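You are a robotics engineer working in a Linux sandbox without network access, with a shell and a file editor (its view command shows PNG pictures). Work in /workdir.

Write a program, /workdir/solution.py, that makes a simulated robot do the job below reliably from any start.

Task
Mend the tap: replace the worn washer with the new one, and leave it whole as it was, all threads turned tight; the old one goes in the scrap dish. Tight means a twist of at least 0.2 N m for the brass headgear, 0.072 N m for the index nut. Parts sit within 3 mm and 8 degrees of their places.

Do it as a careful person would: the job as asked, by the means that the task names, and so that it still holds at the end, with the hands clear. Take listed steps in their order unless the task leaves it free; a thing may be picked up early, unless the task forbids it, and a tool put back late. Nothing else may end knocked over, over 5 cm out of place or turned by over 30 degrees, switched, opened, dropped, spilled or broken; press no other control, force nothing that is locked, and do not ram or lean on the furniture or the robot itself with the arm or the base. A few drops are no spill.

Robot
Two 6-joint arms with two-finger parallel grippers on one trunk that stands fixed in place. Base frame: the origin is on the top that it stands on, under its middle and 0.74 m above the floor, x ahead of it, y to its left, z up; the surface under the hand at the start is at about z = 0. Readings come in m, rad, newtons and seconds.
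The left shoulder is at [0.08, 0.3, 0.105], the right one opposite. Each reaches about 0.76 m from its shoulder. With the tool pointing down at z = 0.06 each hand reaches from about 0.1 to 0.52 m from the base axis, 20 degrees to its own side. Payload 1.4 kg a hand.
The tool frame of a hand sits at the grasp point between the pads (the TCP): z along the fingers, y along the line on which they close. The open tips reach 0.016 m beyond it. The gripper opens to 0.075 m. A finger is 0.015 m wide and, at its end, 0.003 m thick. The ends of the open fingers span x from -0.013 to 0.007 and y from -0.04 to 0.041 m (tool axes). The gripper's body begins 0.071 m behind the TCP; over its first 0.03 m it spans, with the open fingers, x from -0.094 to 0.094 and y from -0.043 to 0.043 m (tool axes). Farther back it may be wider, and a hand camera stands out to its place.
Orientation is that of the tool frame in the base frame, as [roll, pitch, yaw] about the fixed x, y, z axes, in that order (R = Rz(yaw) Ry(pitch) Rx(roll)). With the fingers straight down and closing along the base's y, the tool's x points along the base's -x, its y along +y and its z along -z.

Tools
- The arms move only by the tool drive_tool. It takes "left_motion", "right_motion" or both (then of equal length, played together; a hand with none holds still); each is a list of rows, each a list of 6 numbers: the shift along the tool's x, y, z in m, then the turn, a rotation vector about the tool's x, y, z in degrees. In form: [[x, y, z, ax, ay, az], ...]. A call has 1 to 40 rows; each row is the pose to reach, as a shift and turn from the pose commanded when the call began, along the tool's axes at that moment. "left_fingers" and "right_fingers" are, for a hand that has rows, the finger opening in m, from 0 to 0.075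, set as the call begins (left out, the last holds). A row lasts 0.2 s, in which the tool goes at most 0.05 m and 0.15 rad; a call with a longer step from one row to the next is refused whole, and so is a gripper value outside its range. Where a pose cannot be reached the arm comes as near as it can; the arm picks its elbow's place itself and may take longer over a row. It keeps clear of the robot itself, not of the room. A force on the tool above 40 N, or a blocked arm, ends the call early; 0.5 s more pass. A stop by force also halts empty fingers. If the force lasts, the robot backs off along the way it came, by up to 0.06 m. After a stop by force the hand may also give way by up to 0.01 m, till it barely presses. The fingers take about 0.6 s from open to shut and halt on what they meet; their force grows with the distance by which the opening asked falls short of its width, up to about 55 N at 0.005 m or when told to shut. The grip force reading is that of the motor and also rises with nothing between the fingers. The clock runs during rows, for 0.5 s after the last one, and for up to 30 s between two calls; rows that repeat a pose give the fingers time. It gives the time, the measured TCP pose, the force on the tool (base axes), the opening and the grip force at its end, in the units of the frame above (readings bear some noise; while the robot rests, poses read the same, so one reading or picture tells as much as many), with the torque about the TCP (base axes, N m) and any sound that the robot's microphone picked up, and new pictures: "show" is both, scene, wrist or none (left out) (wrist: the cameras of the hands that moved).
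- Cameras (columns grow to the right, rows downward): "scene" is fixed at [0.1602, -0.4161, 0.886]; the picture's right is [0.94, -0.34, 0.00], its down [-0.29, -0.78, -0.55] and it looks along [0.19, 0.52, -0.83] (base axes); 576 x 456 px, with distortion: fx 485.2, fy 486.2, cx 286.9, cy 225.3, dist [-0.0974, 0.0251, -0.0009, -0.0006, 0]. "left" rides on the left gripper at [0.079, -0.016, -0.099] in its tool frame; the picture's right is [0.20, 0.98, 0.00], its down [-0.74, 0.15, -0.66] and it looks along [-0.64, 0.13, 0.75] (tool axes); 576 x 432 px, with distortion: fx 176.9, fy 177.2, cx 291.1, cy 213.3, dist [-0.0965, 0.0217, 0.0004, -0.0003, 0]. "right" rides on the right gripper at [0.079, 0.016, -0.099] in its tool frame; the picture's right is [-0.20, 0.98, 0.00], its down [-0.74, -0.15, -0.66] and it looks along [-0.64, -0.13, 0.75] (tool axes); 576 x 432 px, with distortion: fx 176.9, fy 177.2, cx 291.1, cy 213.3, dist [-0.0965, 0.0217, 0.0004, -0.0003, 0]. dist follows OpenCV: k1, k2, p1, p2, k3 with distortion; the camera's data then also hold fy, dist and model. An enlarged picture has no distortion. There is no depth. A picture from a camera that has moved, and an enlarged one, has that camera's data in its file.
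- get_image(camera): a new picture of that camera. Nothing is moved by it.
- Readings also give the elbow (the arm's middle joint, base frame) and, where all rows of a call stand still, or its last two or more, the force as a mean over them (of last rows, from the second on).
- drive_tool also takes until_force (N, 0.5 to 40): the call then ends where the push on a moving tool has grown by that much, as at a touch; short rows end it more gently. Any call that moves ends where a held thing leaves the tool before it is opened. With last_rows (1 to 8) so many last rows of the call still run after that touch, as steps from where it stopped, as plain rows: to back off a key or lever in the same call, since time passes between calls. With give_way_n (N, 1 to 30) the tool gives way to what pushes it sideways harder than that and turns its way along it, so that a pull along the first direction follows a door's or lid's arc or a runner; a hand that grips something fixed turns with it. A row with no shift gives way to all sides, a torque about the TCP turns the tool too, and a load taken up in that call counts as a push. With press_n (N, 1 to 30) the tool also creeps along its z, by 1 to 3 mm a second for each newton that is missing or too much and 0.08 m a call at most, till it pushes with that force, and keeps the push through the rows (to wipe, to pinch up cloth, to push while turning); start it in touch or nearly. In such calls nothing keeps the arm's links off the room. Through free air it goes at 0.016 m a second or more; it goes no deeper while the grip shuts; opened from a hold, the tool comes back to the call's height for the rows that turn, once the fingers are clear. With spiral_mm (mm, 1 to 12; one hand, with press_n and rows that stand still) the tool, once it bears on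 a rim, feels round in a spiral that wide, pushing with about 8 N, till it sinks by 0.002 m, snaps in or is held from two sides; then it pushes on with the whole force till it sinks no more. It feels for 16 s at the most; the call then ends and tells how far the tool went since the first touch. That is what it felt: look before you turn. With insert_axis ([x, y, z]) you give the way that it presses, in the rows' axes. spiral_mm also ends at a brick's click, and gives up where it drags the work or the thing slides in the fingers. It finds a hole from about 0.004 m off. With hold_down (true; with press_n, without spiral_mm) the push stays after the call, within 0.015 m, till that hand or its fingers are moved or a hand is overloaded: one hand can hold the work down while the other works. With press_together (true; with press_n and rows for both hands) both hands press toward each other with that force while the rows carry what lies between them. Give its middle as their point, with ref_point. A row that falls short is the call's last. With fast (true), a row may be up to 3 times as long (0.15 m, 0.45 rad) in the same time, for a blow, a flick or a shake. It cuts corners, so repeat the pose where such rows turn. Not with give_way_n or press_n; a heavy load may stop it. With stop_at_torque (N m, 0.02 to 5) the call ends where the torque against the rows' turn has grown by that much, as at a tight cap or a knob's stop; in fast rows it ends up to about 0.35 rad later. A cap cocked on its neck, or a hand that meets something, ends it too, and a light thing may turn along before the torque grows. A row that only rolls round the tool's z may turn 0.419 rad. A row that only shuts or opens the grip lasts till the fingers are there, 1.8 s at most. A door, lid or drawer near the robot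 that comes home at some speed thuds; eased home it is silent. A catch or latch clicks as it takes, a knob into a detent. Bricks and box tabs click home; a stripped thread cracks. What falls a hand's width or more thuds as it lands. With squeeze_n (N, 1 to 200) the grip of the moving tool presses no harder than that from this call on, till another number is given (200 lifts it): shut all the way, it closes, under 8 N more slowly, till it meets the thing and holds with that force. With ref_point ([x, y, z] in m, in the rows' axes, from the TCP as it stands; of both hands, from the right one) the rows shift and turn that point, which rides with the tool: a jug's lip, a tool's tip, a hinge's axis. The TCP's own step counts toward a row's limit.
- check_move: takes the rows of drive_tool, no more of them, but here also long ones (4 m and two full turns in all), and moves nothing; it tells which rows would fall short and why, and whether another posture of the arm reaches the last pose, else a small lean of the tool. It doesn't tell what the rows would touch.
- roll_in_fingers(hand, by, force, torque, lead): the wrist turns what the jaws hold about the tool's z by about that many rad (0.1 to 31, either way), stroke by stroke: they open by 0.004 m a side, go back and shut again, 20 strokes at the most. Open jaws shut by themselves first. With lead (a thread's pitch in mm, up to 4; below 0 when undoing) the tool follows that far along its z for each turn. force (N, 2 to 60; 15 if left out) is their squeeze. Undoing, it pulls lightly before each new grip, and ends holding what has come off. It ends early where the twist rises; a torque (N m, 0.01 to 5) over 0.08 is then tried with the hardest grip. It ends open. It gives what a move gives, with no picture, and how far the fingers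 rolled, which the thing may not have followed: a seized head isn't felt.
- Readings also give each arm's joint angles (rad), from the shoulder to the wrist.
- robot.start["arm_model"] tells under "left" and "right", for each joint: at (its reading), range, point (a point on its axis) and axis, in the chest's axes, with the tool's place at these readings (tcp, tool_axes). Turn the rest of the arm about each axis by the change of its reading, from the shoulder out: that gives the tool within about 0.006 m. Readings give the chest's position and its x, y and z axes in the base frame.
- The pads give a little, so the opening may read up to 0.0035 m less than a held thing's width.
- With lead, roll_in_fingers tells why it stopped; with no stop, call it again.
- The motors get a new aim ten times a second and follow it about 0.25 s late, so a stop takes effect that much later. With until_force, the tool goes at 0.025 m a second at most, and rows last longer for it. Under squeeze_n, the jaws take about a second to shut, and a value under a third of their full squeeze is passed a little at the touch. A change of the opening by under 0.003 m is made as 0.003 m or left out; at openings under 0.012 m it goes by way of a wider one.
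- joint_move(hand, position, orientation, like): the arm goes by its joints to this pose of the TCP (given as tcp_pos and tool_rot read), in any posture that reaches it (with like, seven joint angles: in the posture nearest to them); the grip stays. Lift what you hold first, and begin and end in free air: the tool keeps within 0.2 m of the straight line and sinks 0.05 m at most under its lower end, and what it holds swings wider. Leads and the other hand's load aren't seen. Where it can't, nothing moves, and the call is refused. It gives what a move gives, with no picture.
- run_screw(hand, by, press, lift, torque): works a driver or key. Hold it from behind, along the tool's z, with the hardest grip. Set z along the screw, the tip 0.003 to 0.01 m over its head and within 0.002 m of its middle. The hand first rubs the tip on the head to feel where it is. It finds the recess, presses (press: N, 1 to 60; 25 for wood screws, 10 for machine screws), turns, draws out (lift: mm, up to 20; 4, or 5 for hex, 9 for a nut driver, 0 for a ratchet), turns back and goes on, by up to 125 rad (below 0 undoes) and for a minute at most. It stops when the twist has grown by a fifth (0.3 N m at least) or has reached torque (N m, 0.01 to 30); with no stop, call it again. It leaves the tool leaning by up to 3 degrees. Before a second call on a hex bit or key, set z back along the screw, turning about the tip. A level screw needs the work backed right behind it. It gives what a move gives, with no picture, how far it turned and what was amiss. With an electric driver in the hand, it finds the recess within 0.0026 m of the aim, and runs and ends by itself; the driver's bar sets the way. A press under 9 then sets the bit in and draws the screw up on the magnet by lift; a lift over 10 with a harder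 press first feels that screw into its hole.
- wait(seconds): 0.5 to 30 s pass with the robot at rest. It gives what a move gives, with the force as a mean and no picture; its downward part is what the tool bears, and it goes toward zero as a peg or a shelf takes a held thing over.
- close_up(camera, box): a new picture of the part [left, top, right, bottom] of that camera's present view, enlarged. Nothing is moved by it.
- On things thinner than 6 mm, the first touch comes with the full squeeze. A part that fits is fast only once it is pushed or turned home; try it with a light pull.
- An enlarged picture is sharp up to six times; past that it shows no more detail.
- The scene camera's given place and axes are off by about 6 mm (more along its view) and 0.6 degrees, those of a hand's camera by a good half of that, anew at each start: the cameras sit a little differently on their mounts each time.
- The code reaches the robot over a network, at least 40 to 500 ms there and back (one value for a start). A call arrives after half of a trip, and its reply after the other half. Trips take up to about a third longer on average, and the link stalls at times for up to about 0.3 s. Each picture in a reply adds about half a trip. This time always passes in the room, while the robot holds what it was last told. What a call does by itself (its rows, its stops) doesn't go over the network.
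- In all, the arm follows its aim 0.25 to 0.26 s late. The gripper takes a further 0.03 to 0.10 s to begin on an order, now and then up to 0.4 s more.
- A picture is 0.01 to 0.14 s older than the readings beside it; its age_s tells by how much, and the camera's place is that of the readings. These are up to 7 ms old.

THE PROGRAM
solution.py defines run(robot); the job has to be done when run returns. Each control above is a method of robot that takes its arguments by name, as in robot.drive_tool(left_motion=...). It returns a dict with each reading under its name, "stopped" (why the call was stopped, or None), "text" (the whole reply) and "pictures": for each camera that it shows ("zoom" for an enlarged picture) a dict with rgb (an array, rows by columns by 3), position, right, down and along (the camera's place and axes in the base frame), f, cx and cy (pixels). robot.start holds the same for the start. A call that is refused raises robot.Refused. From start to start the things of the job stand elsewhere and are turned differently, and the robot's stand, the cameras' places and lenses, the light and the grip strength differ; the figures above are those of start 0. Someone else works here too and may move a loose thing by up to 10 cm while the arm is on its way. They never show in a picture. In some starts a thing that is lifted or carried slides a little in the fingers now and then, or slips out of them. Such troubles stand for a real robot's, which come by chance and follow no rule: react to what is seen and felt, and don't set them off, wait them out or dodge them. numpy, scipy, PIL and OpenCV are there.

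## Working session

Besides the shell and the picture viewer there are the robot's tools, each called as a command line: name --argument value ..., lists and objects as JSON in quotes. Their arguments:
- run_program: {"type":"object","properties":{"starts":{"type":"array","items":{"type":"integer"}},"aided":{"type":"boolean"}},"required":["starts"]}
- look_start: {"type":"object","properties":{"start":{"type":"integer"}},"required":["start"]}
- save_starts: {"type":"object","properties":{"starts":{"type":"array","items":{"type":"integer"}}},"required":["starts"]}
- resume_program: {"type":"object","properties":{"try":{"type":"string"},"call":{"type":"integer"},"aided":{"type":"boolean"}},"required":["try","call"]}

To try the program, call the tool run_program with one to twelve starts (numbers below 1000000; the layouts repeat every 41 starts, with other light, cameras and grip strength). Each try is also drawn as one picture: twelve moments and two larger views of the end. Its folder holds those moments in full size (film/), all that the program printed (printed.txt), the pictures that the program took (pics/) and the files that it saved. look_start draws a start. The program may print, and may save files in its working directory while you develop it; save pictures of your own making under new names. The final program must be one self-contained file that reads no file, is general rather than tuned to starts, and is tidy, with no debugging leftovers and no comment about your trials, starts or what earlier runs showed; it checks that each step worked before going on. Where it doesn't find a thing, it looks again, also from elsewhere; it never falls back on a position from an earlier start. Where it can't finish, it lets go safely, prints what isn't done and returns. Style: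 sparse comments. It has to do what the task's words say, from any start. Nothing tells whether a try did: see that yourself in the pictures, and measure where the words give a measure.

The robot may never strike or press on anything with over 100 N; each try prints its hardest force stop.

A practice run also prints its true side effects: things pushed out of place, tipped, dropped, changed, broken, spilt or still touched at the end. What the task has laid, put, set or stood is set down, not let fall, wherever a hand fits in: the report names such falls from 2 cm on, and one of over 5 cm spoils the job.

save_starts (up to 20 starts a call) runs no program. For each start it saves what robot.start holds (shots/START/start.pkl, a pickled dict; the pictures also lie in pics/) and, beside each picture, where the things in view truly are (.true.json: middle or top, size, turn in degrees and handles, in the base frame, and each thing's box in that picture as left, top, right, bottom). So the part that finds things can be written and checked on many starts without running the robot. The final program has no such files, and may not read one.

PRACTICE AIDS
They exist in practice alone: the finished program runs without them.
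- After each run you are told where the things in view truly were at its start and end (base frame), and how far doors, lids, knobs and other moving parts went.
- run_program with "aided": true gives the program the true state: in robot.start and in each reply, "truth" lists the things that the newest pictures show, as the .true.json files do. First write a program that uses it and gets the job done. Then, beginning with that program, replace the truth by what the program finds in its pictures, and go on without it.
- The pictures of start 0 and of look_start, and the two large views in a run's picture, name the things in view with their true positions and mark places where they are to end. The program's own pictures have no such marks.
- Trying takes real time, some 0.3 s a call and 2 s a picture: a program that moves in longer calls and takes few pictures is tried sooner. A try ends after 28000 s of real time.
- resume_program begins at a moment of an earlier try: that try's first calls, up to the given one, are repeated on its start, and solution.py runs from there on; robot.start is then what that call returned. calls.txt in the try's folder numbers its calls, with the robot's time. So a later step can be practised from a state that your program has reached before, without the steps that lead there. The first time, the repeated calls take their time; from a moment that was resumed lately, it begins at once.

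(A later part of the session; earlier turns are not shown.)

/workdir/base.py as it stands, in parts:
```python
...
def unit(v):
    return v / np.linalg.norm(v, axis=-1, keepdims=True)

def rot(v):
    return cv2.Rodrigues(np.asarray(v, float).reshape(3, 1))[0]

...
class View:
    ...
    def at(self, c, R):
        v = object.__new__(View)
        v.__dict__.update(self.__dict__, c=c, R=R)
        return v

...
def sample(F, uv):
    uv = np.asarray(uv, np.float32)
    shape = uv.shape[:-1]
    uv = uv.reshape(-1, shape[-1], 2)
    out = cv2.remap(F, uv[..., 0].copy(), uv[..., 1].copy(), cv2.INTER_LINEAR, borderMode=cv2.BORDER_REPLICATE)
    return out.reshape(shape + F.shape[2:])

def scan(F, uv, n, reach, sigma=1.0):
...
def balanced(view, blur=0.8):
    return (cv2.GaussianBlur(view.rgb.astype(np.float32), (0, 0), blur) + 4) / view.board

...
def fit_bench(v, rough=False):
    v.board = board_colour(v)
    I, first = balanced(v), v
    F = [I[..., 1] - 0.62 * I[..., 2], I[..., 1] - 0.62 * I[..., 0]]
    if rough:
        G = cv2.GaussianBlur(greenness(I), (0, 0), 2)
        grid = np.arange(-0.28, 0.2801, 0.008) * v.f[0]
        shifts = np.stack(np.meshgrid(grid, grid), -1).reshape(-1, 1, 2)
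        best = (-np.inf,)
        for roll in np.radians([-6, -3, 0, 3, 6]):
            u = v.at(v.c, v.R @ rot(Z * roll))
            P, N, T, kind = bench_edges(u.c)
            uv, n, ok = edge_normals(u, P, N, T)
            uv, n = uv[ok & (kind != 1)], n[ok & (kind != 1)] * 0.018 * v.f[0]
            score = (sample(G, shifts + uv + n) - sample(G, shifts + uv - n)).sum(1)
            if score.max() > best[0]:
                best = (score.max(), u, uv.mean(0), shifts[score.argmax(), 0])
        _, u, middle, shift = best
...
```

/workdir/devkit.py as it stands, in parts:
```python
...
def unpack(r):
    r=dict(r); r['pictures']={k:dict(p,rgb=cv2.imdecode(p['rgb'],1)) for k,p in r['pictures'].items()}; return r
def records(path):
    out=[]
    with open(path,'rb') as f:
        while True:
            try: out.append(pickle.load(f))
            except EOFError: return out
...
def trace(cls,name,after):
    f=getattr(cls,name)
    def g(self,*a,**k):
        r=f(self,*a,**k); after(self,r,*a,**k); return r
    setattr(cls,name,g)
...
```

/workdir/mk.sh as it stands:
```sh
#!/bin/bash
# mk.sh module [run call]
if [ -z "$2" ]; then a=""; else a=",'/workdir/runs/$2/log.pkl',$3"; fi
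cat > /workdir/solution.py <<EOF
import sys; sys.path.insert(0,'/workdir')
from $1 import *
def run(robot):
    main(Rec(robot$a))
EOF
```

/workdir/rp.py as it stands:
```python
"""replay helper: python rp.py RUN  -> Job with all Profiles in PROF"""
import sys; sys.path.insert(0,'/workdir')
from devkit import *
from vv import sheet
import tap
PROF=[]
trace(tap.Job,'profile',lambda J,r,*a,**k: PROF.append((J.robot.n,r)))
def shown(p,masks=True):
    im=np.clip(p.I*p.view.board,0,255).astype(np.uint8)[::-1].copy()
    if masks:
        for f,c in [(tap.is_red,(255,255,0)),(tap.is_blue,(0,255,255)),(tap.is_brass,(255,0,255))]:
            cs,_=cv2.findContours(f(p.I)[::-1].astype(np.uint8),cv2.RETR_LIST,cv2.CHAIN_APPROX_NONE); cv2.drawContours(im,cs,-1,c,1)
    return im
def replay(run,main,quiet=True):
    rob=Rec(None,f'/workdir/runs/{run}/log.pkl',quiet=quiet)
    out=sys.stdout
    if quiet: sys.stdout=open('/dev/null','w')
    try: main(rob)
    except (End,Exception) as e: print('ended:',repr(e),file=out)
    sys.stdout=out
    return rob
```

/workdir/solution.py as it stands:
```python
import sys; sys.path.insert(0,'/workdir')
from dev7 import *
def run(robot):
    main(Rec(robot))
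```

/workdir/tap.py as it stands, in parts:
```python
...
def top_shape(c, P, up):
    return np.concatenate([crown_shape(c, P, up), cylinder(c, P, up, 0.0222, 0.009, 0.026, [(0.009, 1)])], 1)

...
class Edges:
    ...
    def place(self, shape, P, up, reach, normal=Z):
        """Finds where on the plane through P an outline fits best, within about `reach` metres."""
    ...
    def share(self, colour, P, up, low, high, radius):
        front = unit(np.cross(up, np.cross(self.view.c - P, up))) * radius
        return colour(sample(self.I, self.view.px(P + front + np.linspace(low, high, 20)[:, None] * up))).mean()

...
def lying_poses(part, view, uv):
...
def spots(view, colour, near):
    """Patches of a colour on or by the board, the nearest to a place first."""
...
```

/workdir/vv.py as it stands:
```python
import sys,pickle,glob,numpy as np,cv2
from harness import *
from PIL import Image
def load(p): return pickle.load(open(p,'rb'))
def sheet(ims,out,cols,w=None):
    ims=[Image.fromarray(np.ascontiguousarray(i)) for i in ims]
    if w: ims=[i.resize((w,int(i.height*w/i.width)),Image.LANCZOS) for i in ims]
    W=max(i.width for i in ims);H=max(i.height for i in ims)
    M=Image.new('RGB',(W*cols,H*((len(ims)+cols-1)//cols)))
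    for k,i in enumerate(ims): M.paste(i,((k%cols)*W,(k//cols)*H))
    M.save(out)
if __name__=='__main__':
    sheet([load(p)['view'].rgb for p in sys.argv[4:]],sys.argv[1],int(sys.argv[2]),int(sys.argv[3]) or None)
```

```bash
cd /workdir && for s in 42 43 45 46; do echo "== $s"; awk '/!! DROP/{f=1} f' runs/033_start$s/dev.txt | grep -v ' sink \| gauge \| turn ' | cut -c1-190 | head -48; done
```

```text
== 42
84 !! DROP top of the tap p [11.4 21.3 92.2] yaw -12 tilt 15.0 side 0.2 gap 18.5 Tz 0.02
85   ## heard: thud
86 !! DROPPED p [17.1 20.2 96.2] yaw -11 tilt 16.2 side 0.1 gap 0.0 Tz 0.05 headgear [85 67 29] y33 t83 | nut [ 68 102  34] y33 t83
87 !! LOST top of the tap p [17.2 20.2 96.3] yaw -11 tilt 16.2 side 0.1 gap 0.0 Tz 0.01
88 == top_parked False t 204
89 nut None headgear [85 67 29] y33 t83 | handle [76 86 31] y33 t83 | nut [ 68 102  34] y33 t83
91 look p [ 15.1  18.2 160.3] yaw -11 tilt 15.0 side 0.0 gap 33.9 Tz 0.02
93 spot top of the tap None [] headgear [85 67 29] y33 t83
95 == stand_back None t 216
97 look p [  -5.7 -107.8  165. ] yaw -31 tilt 17.6 side -0.5 gap 33.9 Tz -0.04
98 spot top of the tap None [] headgear [85 67 29] y33 t83
100 look p [  8.  111.6 174.1] yaw 4 tilt 15.3 side 1.0 gap 33.9 Tz 0.04
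103 look p [ 96.9  30.7 160.3] yaw 26 tilt 20.0 side -4.1 gap 33.9 Tz -0.02
104 confirm top of the tap None [12.] headgear [85 67 29] y33 t83
104 spot top of the tap None [12.] headgear [85 67 29] y33 t83
104 == stand_back None t 0
106 look p [ -85.2 -182.2  175.2] yaw -47 tilt 18.5 side -0.1 gap 33.9 Tz 0.01
106 spot top of the tap None [12.] headgear [85 67 29] y33 t83
108 look p [-53.2 192.  167.4] yaw 21 tilt 15.7 side -0.0 gap 33.9 Tz -0.01
109 spot top of the tap None [12.] headgear [85 67 29] y33 t83
109 == stand_back None t 0
111 look p [  36.3 -191.7  158.7] yaw -40 tilt 24.4 side -0.7 gap 33.9 Tz -0.05
111 spot top of the tap None [12.] headgear [85 67 29] y33 t83
111 == stand_back None t 0
113 look p [-89.1  21.9 197. ] yaw -17 tilt 18.7 side 0.8 gap 33.9 Tz 0.01
113 spot top of the tap None [12.] headgear [85 67 29] y33 t83
115 look p [ 70.3  -2.4 157.3] yaw -12 tilt 18.4 side -0.4 gap 33.9 Tz 0.01
117 spot top of the tap None [12.] headgear [85 67 29] y33 t83
119 == stand_back None t 251
119 END headgear [85 67 29] y33 t83 | handle [76 86 31] y33 t83 | nut [ 68 102  34] y33 t83 | new [  88 -149   29] y140 t0 | worn [ 0  0 65] y-89 t0 | seal [-1 -1 69] y-90 t0 | dish [  0 175
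== 43
136 !! DROP new washer p [  67.7 -204.3  124.1] yaw -38 tilt 21.2 side 0.1 gap 6.7 Tz 0.00
137   ## heard: thud
138 !! DROPPED p [  67.5 -204.5  124.2] yaw -38 tilt 21.2 side 0.1 gap 0.0 Tz -0.04 new [ 102 -276    7] y-168 t100
139 !! LOST new washer p [  67.5 -204.5  124.1] yaw -38 tilt 21.2 side 0.1 gap 0.0 Tz -0.01
140 == washer_seated False t 297
141 == stand_back None t 299
143 look p [  48.4 -201.4  163. ] yaw -38 tilt 21.3 side -0.1 gap 25.9 Tz 0.04
145 spot new washer None [25.] new [ 102 -276    7] y-168 t100
145 == stand_back None t 0
147 look p [  4.5 -99.1 172.2] yaw -31 tilt 16.6 side 0.8 gap 25.9 Tz -0.01
148 == stand_back None t 0
== 45
97 !! DROP worn washer p [  0.5  53.4 120.8] yaw -26 tilt 14.5 side 0.1 gap 6.7 Tz -0.05
98   ## heard: thud
99 !! DROPPED p [  1.6  53.2 120.7] yaw -26 tilt 14.7 side 0.1 gap 0.0 Tz -0.08 worn [-105   55   16] y-95 t100
100 !! LOST worn washer p [  1.6  53.2 120.7] yaw -26 tilt 14.7 side 0.1 gap 0.0 Tz -0.01
102 look p [  0.1  50.  150.3] yaw -26 tilt 14.7 side -0.0 gap 25.9 Tz -0.03
102 == worn_scrapped False t 0
105 look p [  0.2  51.8 167.4] yaw -26 tilt 15.4 side 0.1 gap 25.9 Tz 0.01
110 spot worn washer None [41.] worn [-105   55   16] y-95 t100
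112 == stand_back None t 260
114 look p [  11.3 -102.9  171.2] yaw -45 tilt 17.5 side 0.1 gap 25.9 Tz -0.03
119 spot worn washer None [41.] worn(old) [-105   55   16] y-95 t100
121 look p [ -5.6  95.8 160.6] yaw -19 tilt 15.2 side -0.0 gap 25.9 Tz 0.00
126 spot worn washer None [41.] worn [-105   55   16] y-95 t100
126 == stand_back None t 0
128 look p [ -70.5 -164.9  174.8] yaw -59 tilt 18.6 side 0.5 gap 25.9 Tz 0.02
133 spot worn washer None [41.] worn(old) [-105   55   16] y-95 t100
135 look p [-63.5 177.7 160.8] yaw -4 tilt 15.8 side -0.5 gap 25.9 Tz 0.01
140 spot worn washer None [41.] worn [-105   55   16] y-95 t100
140 == stand_back None t 0
== 46
100 !! DROP worn washer p [ 0.6 -0.  55.3] yaw -19 tilt 15.3 side -0.0 gap 6.6 Tz -0.08
102 !! DROPPED p [ 0.7 -0.3 58.2] yaw -19 tilt 15.5 side 0.0 gap 0.0 Tz -0.07 worn [ 0 -1 65] y-90 t0
103 !! LOST worn washer p [ 0.7 -0.4 58.3] yaw -19 tilt 15.5 side 0.0 gap 0.0 Tz -0.08
106 look p [  1.2  -0.8 130.2] yaw -19 tilt 15.5 side -0.1 gap 26.0 Tz 0.02
106 == worn_scrapped False t 0
107 stem worn washer 0.08499999999999999 True [ 32.4 100.    0.3  -0.1  -1.2]
107 stem worn washer 0.10099999999999999 False [ 0.8  0.  -1.   0.4  1.7]
107 seated worn washer True worn [ 0 -1 65] y-90 t0
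110 look p [ 1.1 -0.8 93.2] yaw -19 tilt 18.3 side -0.1 gap 22.0 Tz 0.02
115 reach [ 0.   0.  75.5] p [-0.4 -0.3 74.9] yaw -19 tilt 15.0 side -0.1 gap 22.0 Tz -0.03
116 grip True p [-0.1 -0.  75.2] yaw -19 tilt 15.1 side -0.1 gap 6.8 Tz -0.02 25.7
118 == draw_worn None t 0
118 == fetch None t 0
121 look p [ -6.9  95.6 121.9] yaw -1 tilt 14.1 side -0.2 gap 6.8 Tz 0.01
121 stance [ -0.3 173.8  13. ] 0.0
124 look p [ -1.4 173.8  49.2] yaw 12 tilt 14.0 side -0.2 gap 6.8 Tz 0.01
127 set down [ -1.2 174.3  13. ] p [ -1.6 174.2  42.7] yaw 12 tilt 13.7 side -0.2 gap 25.9 Tz -0.02
127 == scrap_worn None t 266
129 look p [  0.2 174.  129.6] yaw 12 tilt 13.8 side -0.2 gap 25.9 Tz 0.03
130 spot worn washer [  1.1 174.8   9. ] up [  0.   0. 100.] [39.] worn [ -2 174  33] y-60 t0
130 == worn_scrapped True t 0
133 == stand_back None t 280
135 look p [  7.9 -94.9 165.1] yaw -33 tilt 14.7 side 0.0 gap 25.9 Tz 0.05
136 spot new washer [  18.8 -161.3    9. ] up [  0.   0. 100.] [39.] new [  17 -161   29] y69 t0
136 stance [  18.8 -161.3   39.5] 0.0
136 == stand_back None t 0
140 look p [  22.4 -161.8   56.1] yaw -39 tilt 17.2 side 0.1 gap 25.9 Tz 0.00
141 confirm new washer [  18.8 -161.1    9. ] up [  0.   0. 100.] [33.] new [  17 -161   29] y69 t0
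153 reach [  18.8 -161.1   39.5] p [  18.9 -161.5   39.9] yaw -39 tilt 14.9 side -0.0 gap 25.9 Tz 0.05
154 grip True p [  19.  -161.6   40. ] yaw -39 tilt 14.9 side -0.1 gap 6.6 Tz -0.02 40.9
155 !! DROP new washer p [  19.  -162.3   13.2] yaw -39 tilt 15.4 side -0.1 gap 6.6 Tz 0.01
157 !! DROPPED p [  18.7 -162.8   13.6] yaw -39 tilt 15.5 side -0.0 gap 6.6 Tz -0.01 new [  17 -162   29] y69 t1
158 == fetch None t 314
163 == watch None t 328
165 look p [-4.5 -4.9 86.6] yaw -18 tilt 15.5 side -0.2 gap 6.6 Tz 0.00
168 look p [-0.4 -1.8 75.2] yaw -19 tilt 15.8 side -0.2 gap 6.6 Tz -0.02
179 == seat_washer None t 350
181 stem new washer 0.08499999999999999 True [28.5 95.   0.2 -0.1  0.3]
181 stem new washer 0.10099999999999999 False [ 2.1  0.  -2.9  1.  -1.3]
181 seated new washer True new [ 0  0 65] y88 t0
181 == washer_seated True t 0
184 look p [ 39.8  54.1 168.5] yaw -8 tilt 15.1 side -0.1 gap 19.6 Tz -0.02
185 spot top of the tap [42.6 56.6 23. ] up [  0.   0. 100.] [33.] headgear [44 57 64] y-15 t0
186 top (array([43.8, 57.2, 23. ]), 75) [19. 16.] headgear [44 57 64] y-15 t0 | handle [44 57 85] y-14 t0 | nut [ 44  57 103] y-12 t0
186 stance [42.6 56.6 99.8] 25.415520627751693
190 look p [ 42.2  56.4 117.2] yaw 17 tilt 17.5 side -1.1 gap 33.5 Tz 0.04
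191 confirm top of the tap [43.9 57.1 23. ] up [  0.   0. 100.] [19.] headgear [44 57 64] y-15 t0
198 reach [43.9 57.1 99.8] p [43.9 57.4 99.2] yaw 17 tilt 15.1 side -0.0 gap 33.5 Tz 0.00
```

```bash
cd /workdir && cat > collect.py <<'EOF'
"""collect.py MODULE RUN... : replays and stores the hand's views (bench frame) with the truth in views/RUN.pkl"""
import sys,os,importlib; sys.path.insert(0,'/workdir')
from rp import *
import tap,base
mod=importlib.import_module(sys.argv[1]); import dev
os.makedirs('views',exist_ok=True)
V=[]
def keep(J,v,kind):
    rob=J.robot; T={k:(np.array(t['centre'])-rob.start_tap,t['yaw'],t['tilt']) for k,t in rob.truth.items() if 'centre' in t and 'tilt' in t}
    V.append(dict(n=rob.n,kind=kind,view=v,truth=T))
trace(tap.Job,'look',lambda J,v,*a: keep(J,v,'look'))
trace(base.Arm,'picture',lambda A,v,*a: a and keep(dev.JOB[-1],v,'zoom'))
run=sys.argv[2]
replay(run,mod.main)
pickle.dump(V,open(f'views/{run}.pkl','wb')); print(run,len(V))
EOF
for s in 42 43 45 46; do python collect.py dev7 033_start$s & [ $s = 43 ] && wait; done; wait
cat > t4.py <<'EOF'
import sys; sys.path.insert(0,'/workdir')
from devkit import *
from tap import *
from vv import sheet
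def get(run,*ns):
    V=pickle.load(open(f'views/{run}.pkl','rb')); return [v for n in ns for v in V if v['n']==n]
if __name__=='__main__':
    L=get('033_start42',91,92,101,104)+get('033_start43',143,144,147,148)+get('033_start45',105,106,121,122)
    sheet([v['view'].rgb for v in L],'pics/sheet.png',4,460)
EOF
python t4.py; awk '/LOST top/{f=1} f' runs/033_start46/dev.txt | cut -c1-150 | head -24
```

```text
ended: ValueError('cannot reshape array of size 0 into shape (0,2)')
033_start43 23
033_start42 20
033_start46 31
ended: ValueError('cannot reshape array of size 0 into shape (0,2)')
033_start45 37
204 !! LOST top of the tap p [49.7 57.1 80.3] yaw 17 tilt 17.5 side -1.1 gap 0.0 Tz 0.03
205 == top_seated False t 385
207 look p [ 48.9  55.8 165.9] yaw -8 tilt 14.9 side 0.0 gap 34.0 Tz -0.03
207 spot top of the tap None [19.] headgear [147  67  21] y-58 t87
209 == stand_back None t 396
211 look p [  7.1 -96.3 164.2] yaw -33 tilt 14.8 side -0.4 gap 34.0 Tz 0.01
211 spot top of the tap None [19.] headgear [147  67  21] y-58 t87
213 look p [ -6.5  91.9 165.4] yaw -1 tilt 15.5 side -0.1 gap 34.0 Tz 0.02
213 spot top of the tap None [19.] headgear [147  67  21] y-58 t87
213 == stand_back None t 0
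215 look p [ -68.7 -166.8  161.8] yaw -50 tilt 14.8 side -0.0 gap 34.0 Tz 0.01
215 spot top of the tap None [19.] headgear [147  67  21] y-58 t87
217 look p [-62.2 178.  158.8] yaw 18 tilt 14.7 side -0.3 gap 34.0 Tz 0.02
217 spot top of the tap None [19.] headgear [147  67  21] y-58 t87
217 == stand_back None t 0
219 look p [  53.3 -194.3  158.8] yaw -41 tilt 21.4 side 0.9 gap 34.0 Tz -0.04
219 spot top of the tap None [19.] headgear [147  67  21] y-58 t87
219 == stand_back None t 0
221 look p [-108.4   18.3  164.9] yaw -22 tilt 15.8 side -0.8 gap 34.0 Tz 0.01
221 spot top of the tap None [19.] headgear [147  67  21] y-58 t87
223 look p [ 69.8   2.8 173.3] yaw -16 tilt 15.8 side -0.1 gap 34.0 Tz -0.02
223 spot top of the tap None [19.] headgear [147  67  21] y-58 t87
225 == stand_back None t 424
225 END headgear [147  67  21] y-58 t87 | handle [165  77  22] y-58 t87 | nut [181  86  23] y-58 t87 | new [ 0  0 65] y89 t0 | worn [ -2 174  33] y-60
```

View /workdir/pics/sheet.png

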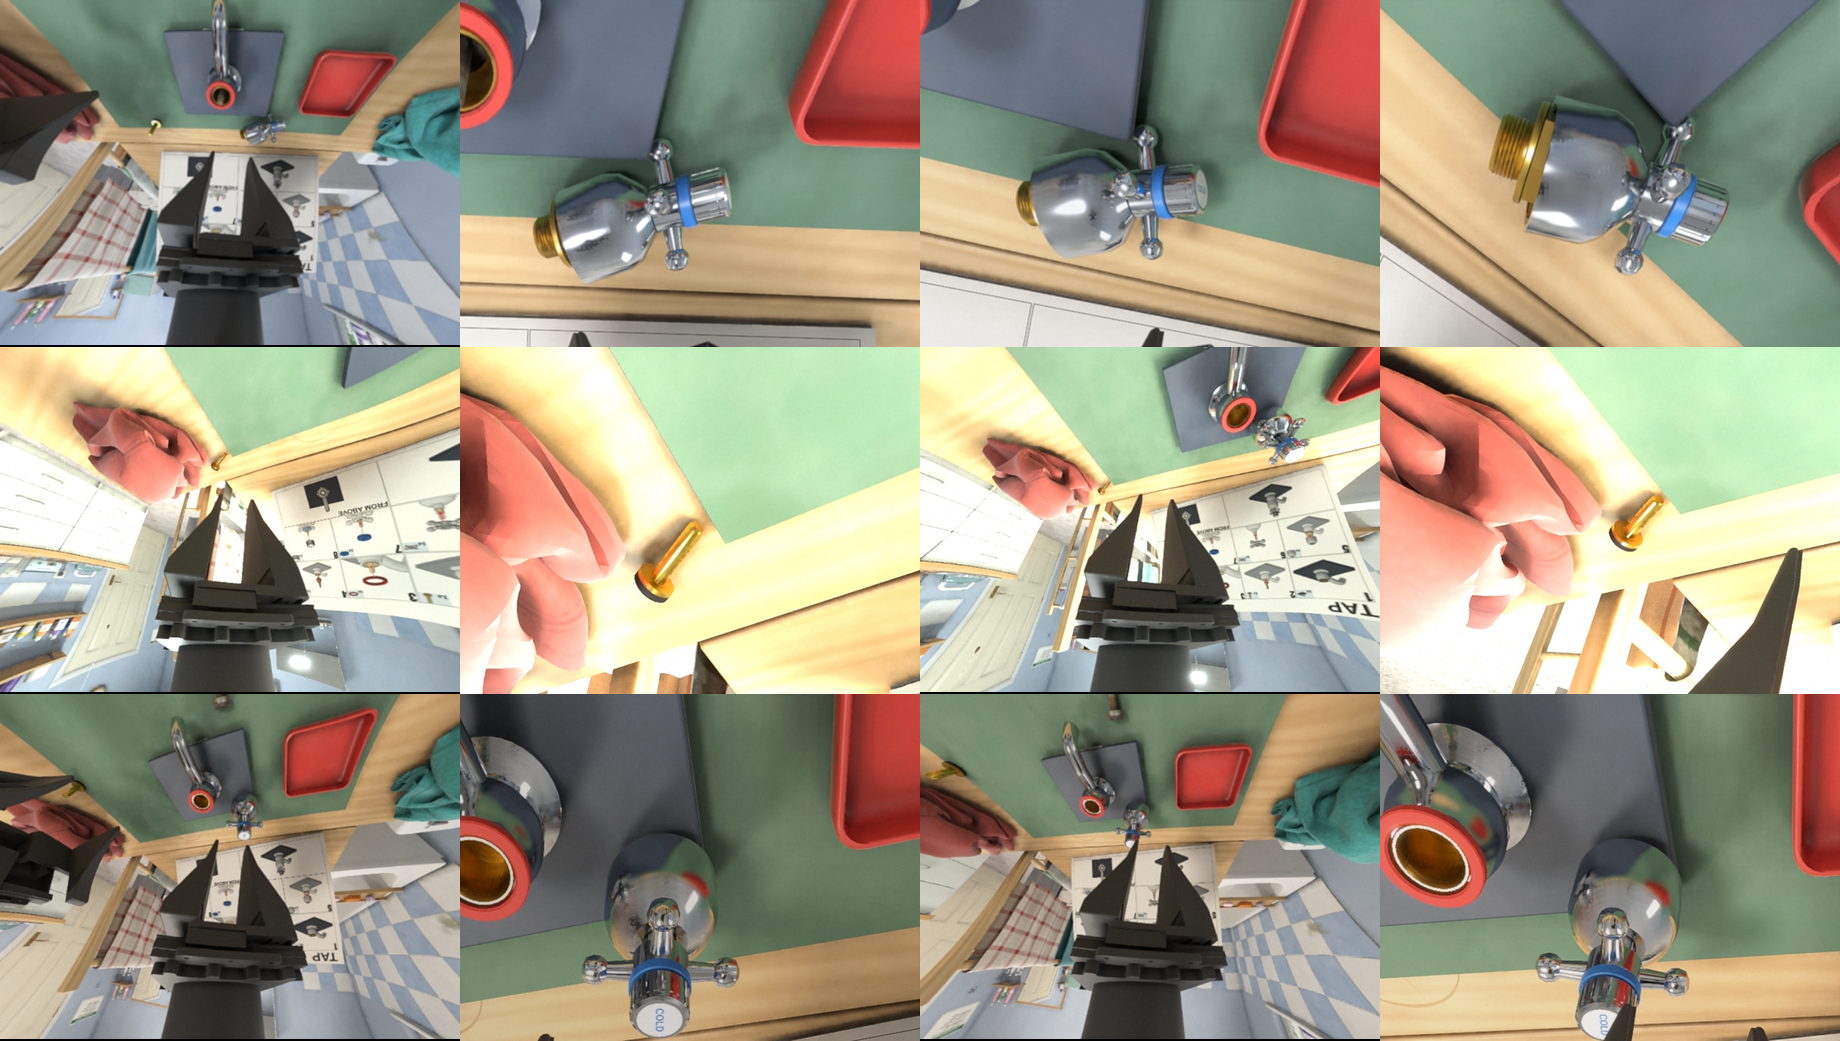

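```bash
cd /workdir && cat > t5.py <<'EOF'
from t4 import *
def draw(v,shape,im=None,c=(255,0,255)):
    im=v.rgb.copy() if im is None else im
    for uv in v.px(shape[0]): cv2.circle(im,(int(uv[0]*16),int(uv[1]*16)),18,c,-1,cv2.LINE_AA,4)
    return im
def true_top(T):
    a,b=T['brass headgear'][0],T['index nut'][0]; up=unit(b-a); return b-up*0.080,up
if __name__=='__main__':
    ims=[]
    for d in get('033_start42',92,101,104)+get('033_start46',*range(206,224)):
        v=d['view']; P,up=true_top(d['truth'])
        if d['kind']=='look':
            uv=v.px(P+up*0.0705); I=balanced(v,0.6); print(d['n'],'look',uv,[np.round(s) for s in spots(v,is_blue,P)[:3]]); ims.append(draw(v,top_shape(v.c,P,up))); continue
        e=Edges(v); uv=v.px(P+up*0.0705)
        print(d['n'],'true',P*1000,up*100,e.place(top_shape,P,up,0.008)[1],e.place(crown_shape,P,up,0.008)[1])
        for shape in (top_shape,crown_shape):
            res=sorted([(*e.place(shape,Q,u,0.008),u) for Q,u in lying_poses(TOP,v,uv)],key=lambda r:-r[1])[:4]
            print('  ',shape.__name__,[(round(float(s),3),int(np.degrees(np.arctan2(u[1],u[0]))),int(u[2]*100),round(e.share(is_blue,Q,u,*TOP.mark),1)) for Q,s,u in res],'true dir',np.degrees(np.arctan2(up[1],up[0])))
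        Q,s=e.place(crown_shape,P,up,0.008)
        ims.append(draw(v,top_shape(v.c,Q,up)))
    sheet(ims[:6],'pics/sheet.png',3,576)
EOF
python t5.py
```

```text
92 true [102.67  30.63  23.8 ] [-43.33  89.22  12.75] 0.09337243 0.14704126
   top_shape [(0.127, 130, 25, np.float64(0.0)), (0.103, 140, 25, np.float64(0.0)), (0.097, 119, 6, np.float64(0.0)), (0.082, 150, 25, np.float64(0.0))] true dir 115.90650799951442
   crown_shape [(0.14, 119, 6, np.float64(0.0)), (0.116, 110, 6, np.float64(1.0)), (0.113, 130, 25, np.float64(0.0)), (0.099, 140, 25, np.float64(0.0))] true dir 115.90650799951442
101 true [102.67  30.63  23.8 ] [-43.33  89.22  12.75] 0.11239866 0.16316883
   top_shape [(0.134, 119, 6, np.float64(1.0)), (0.126, 130, 25, np.float64(0.9)), (0.081, 100, 6, np.float64(0.1)), (0.076, 140, 25, np.float64(0.4))] true dir 115.90650799951442
   crown_shape [(0.155, 119, 6, np.float64(1.0)), (0.136, 130, 25, np.float64(1.0)), (0.122, 20, -20, np.float64(0.0)), (0.119, 110, 6, np.float64(1.0))] true dir 115.90650799951442
104 true [102.67  30.63  23.8 ] [-43.33  89.22  12.75] 0.09624443 0.10140861
   top_shape [(0.083, 110, 6, np.float64(0.0)), (0.083, 119, 6, np.float64(0.0)), (0.071, 130, 25, np.float64(0.8)), (0.064, -90, 6, np.float64(0.4))] true dir 115.90650799951442
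   crown_shape [(0.092, 119, 6, np.float64(1.0)), (0.079, 100, 6, np.float64(0.4)), (0.075, 110, 6, np.float64(0.3)), (0.071, -59, 6, np.float64(1.0))] true dir 115.90650799951442
207 look [304.26 180.4 ] []
211 look [426.56 172.91] []
213 look [274.15 195.47] []
215 look [521.71 151.53] []
217 look [198.1  191.74] []
219 look [600.1   76.87] []
221 look [339.52 221.97] []
223 look [345.13 165.88] []
```

View /workdir/pics/sheet.png

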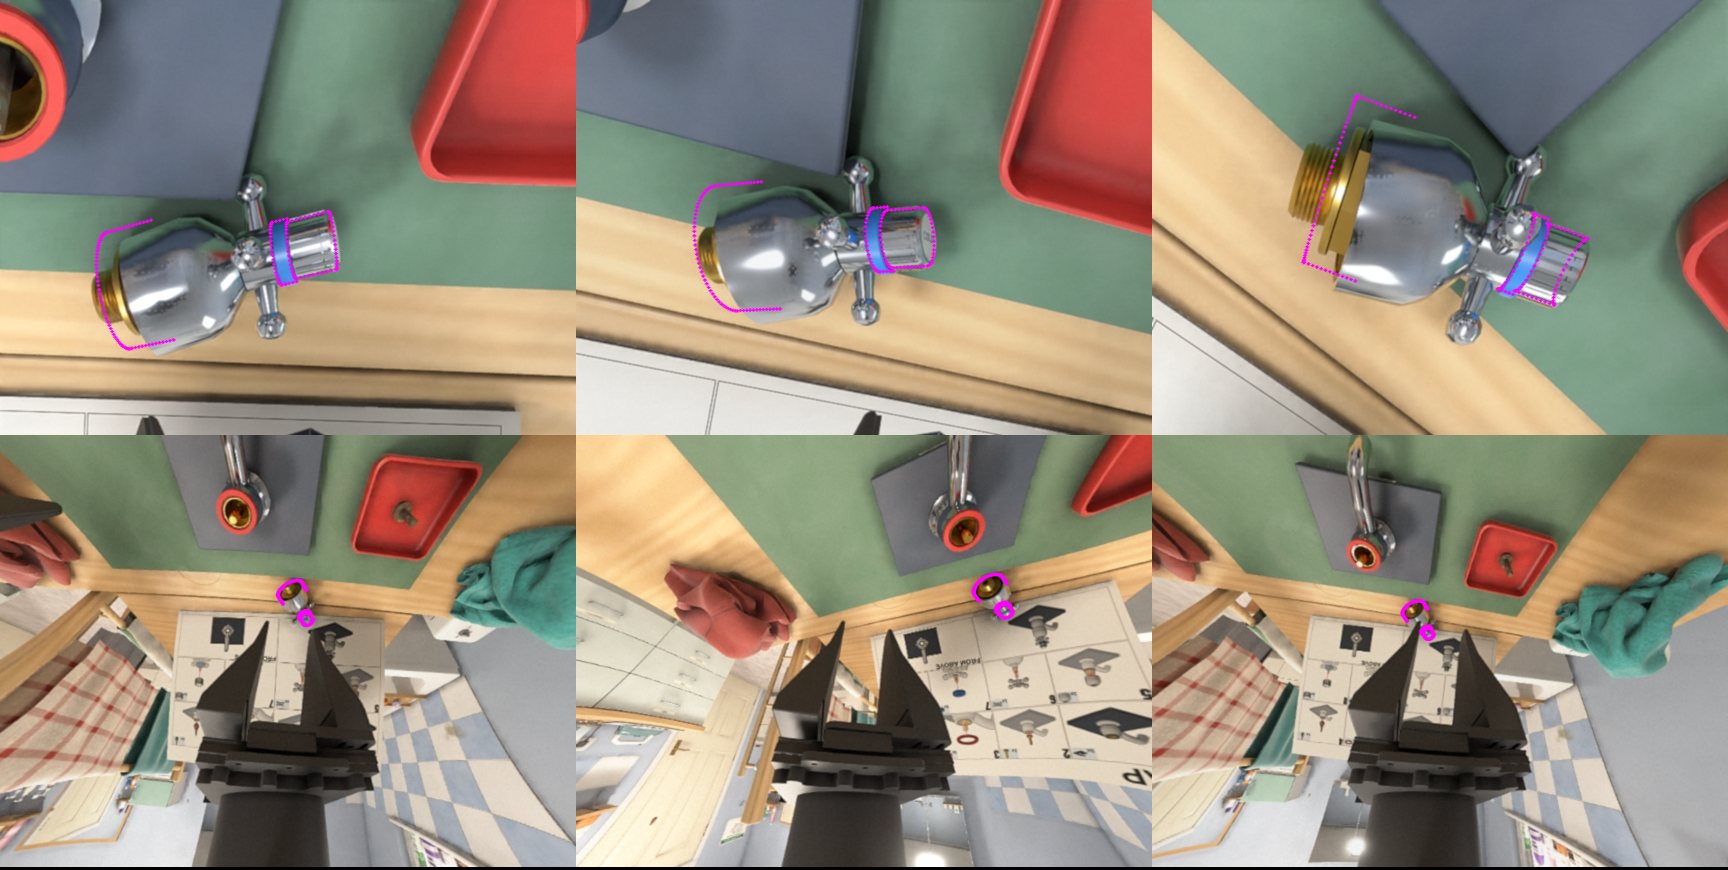

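```bash
cd /workdir && python - <<'EOF'
b=open('base.py').read()
def repb(a,c):
    global b
    assert b.count(a)==1,(b.count(a),a)
    b=b.replace(a,c)
repb('''    shape = uv.shape[:-1]
    uv = uv.reshape(-1, shape[-1], 2)
    out = cv2.remap(F, uv[..., 0].copy(), uv[..., 1].copy(), cv2.INTER_LINEAR, borderMode=cv2.BORDER_REPLICATE)
    return out.reshape(shape + F.shape[2:])
''','''    shape = uv.shape[:-1] + F.shape[2:]
    if not uv.size:
        return np.zeros(shape, np.float32)
    uv = uv.reshape(-1, *uv.shape[-2:])
    return cv2.remap(F, uv[..., 0].copy(), uv[..., 1].copy(), cv2.INTER_LINEAR, borderMode=cv2.BORDER_REPLICATE).reshape(shape)
''')
repb('''        best = (-np.inf,)
''','''        best = (0, v, v.pp, 0)
''')
open('base.py','w').write(b)
EOF
cat > t6.py <<'EOF'
from t4 import *
R=records('runs/033_start43/log.pkl'); d=get('033_start43',147)[0]['view']
for name,rgb in [('real',unpack(R[-1][2])['pictures']['left']['rgb']),('black',d.rgb*0),('noise',np.random.randint(0,255,d.rgb.shape).astype(np.uint8))]:
  for turn in (0,1.2,3):
    v=d.at(d.c,rot(Y*turn)@d.R); v.rgb=rgb
    print(name,turn,fit_bench(v).support,fit_bench(v,True).support)
EOF
python t6.py; ./mk.sh dev
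```

```text
real 0 0 0
real 1.2 1 1
real 3 0 0
black 0 0 0
black 1.2 0 0
black 3 0 0
noise 0 6 9
noise 1.2 5 9
noise 3 0 0
```

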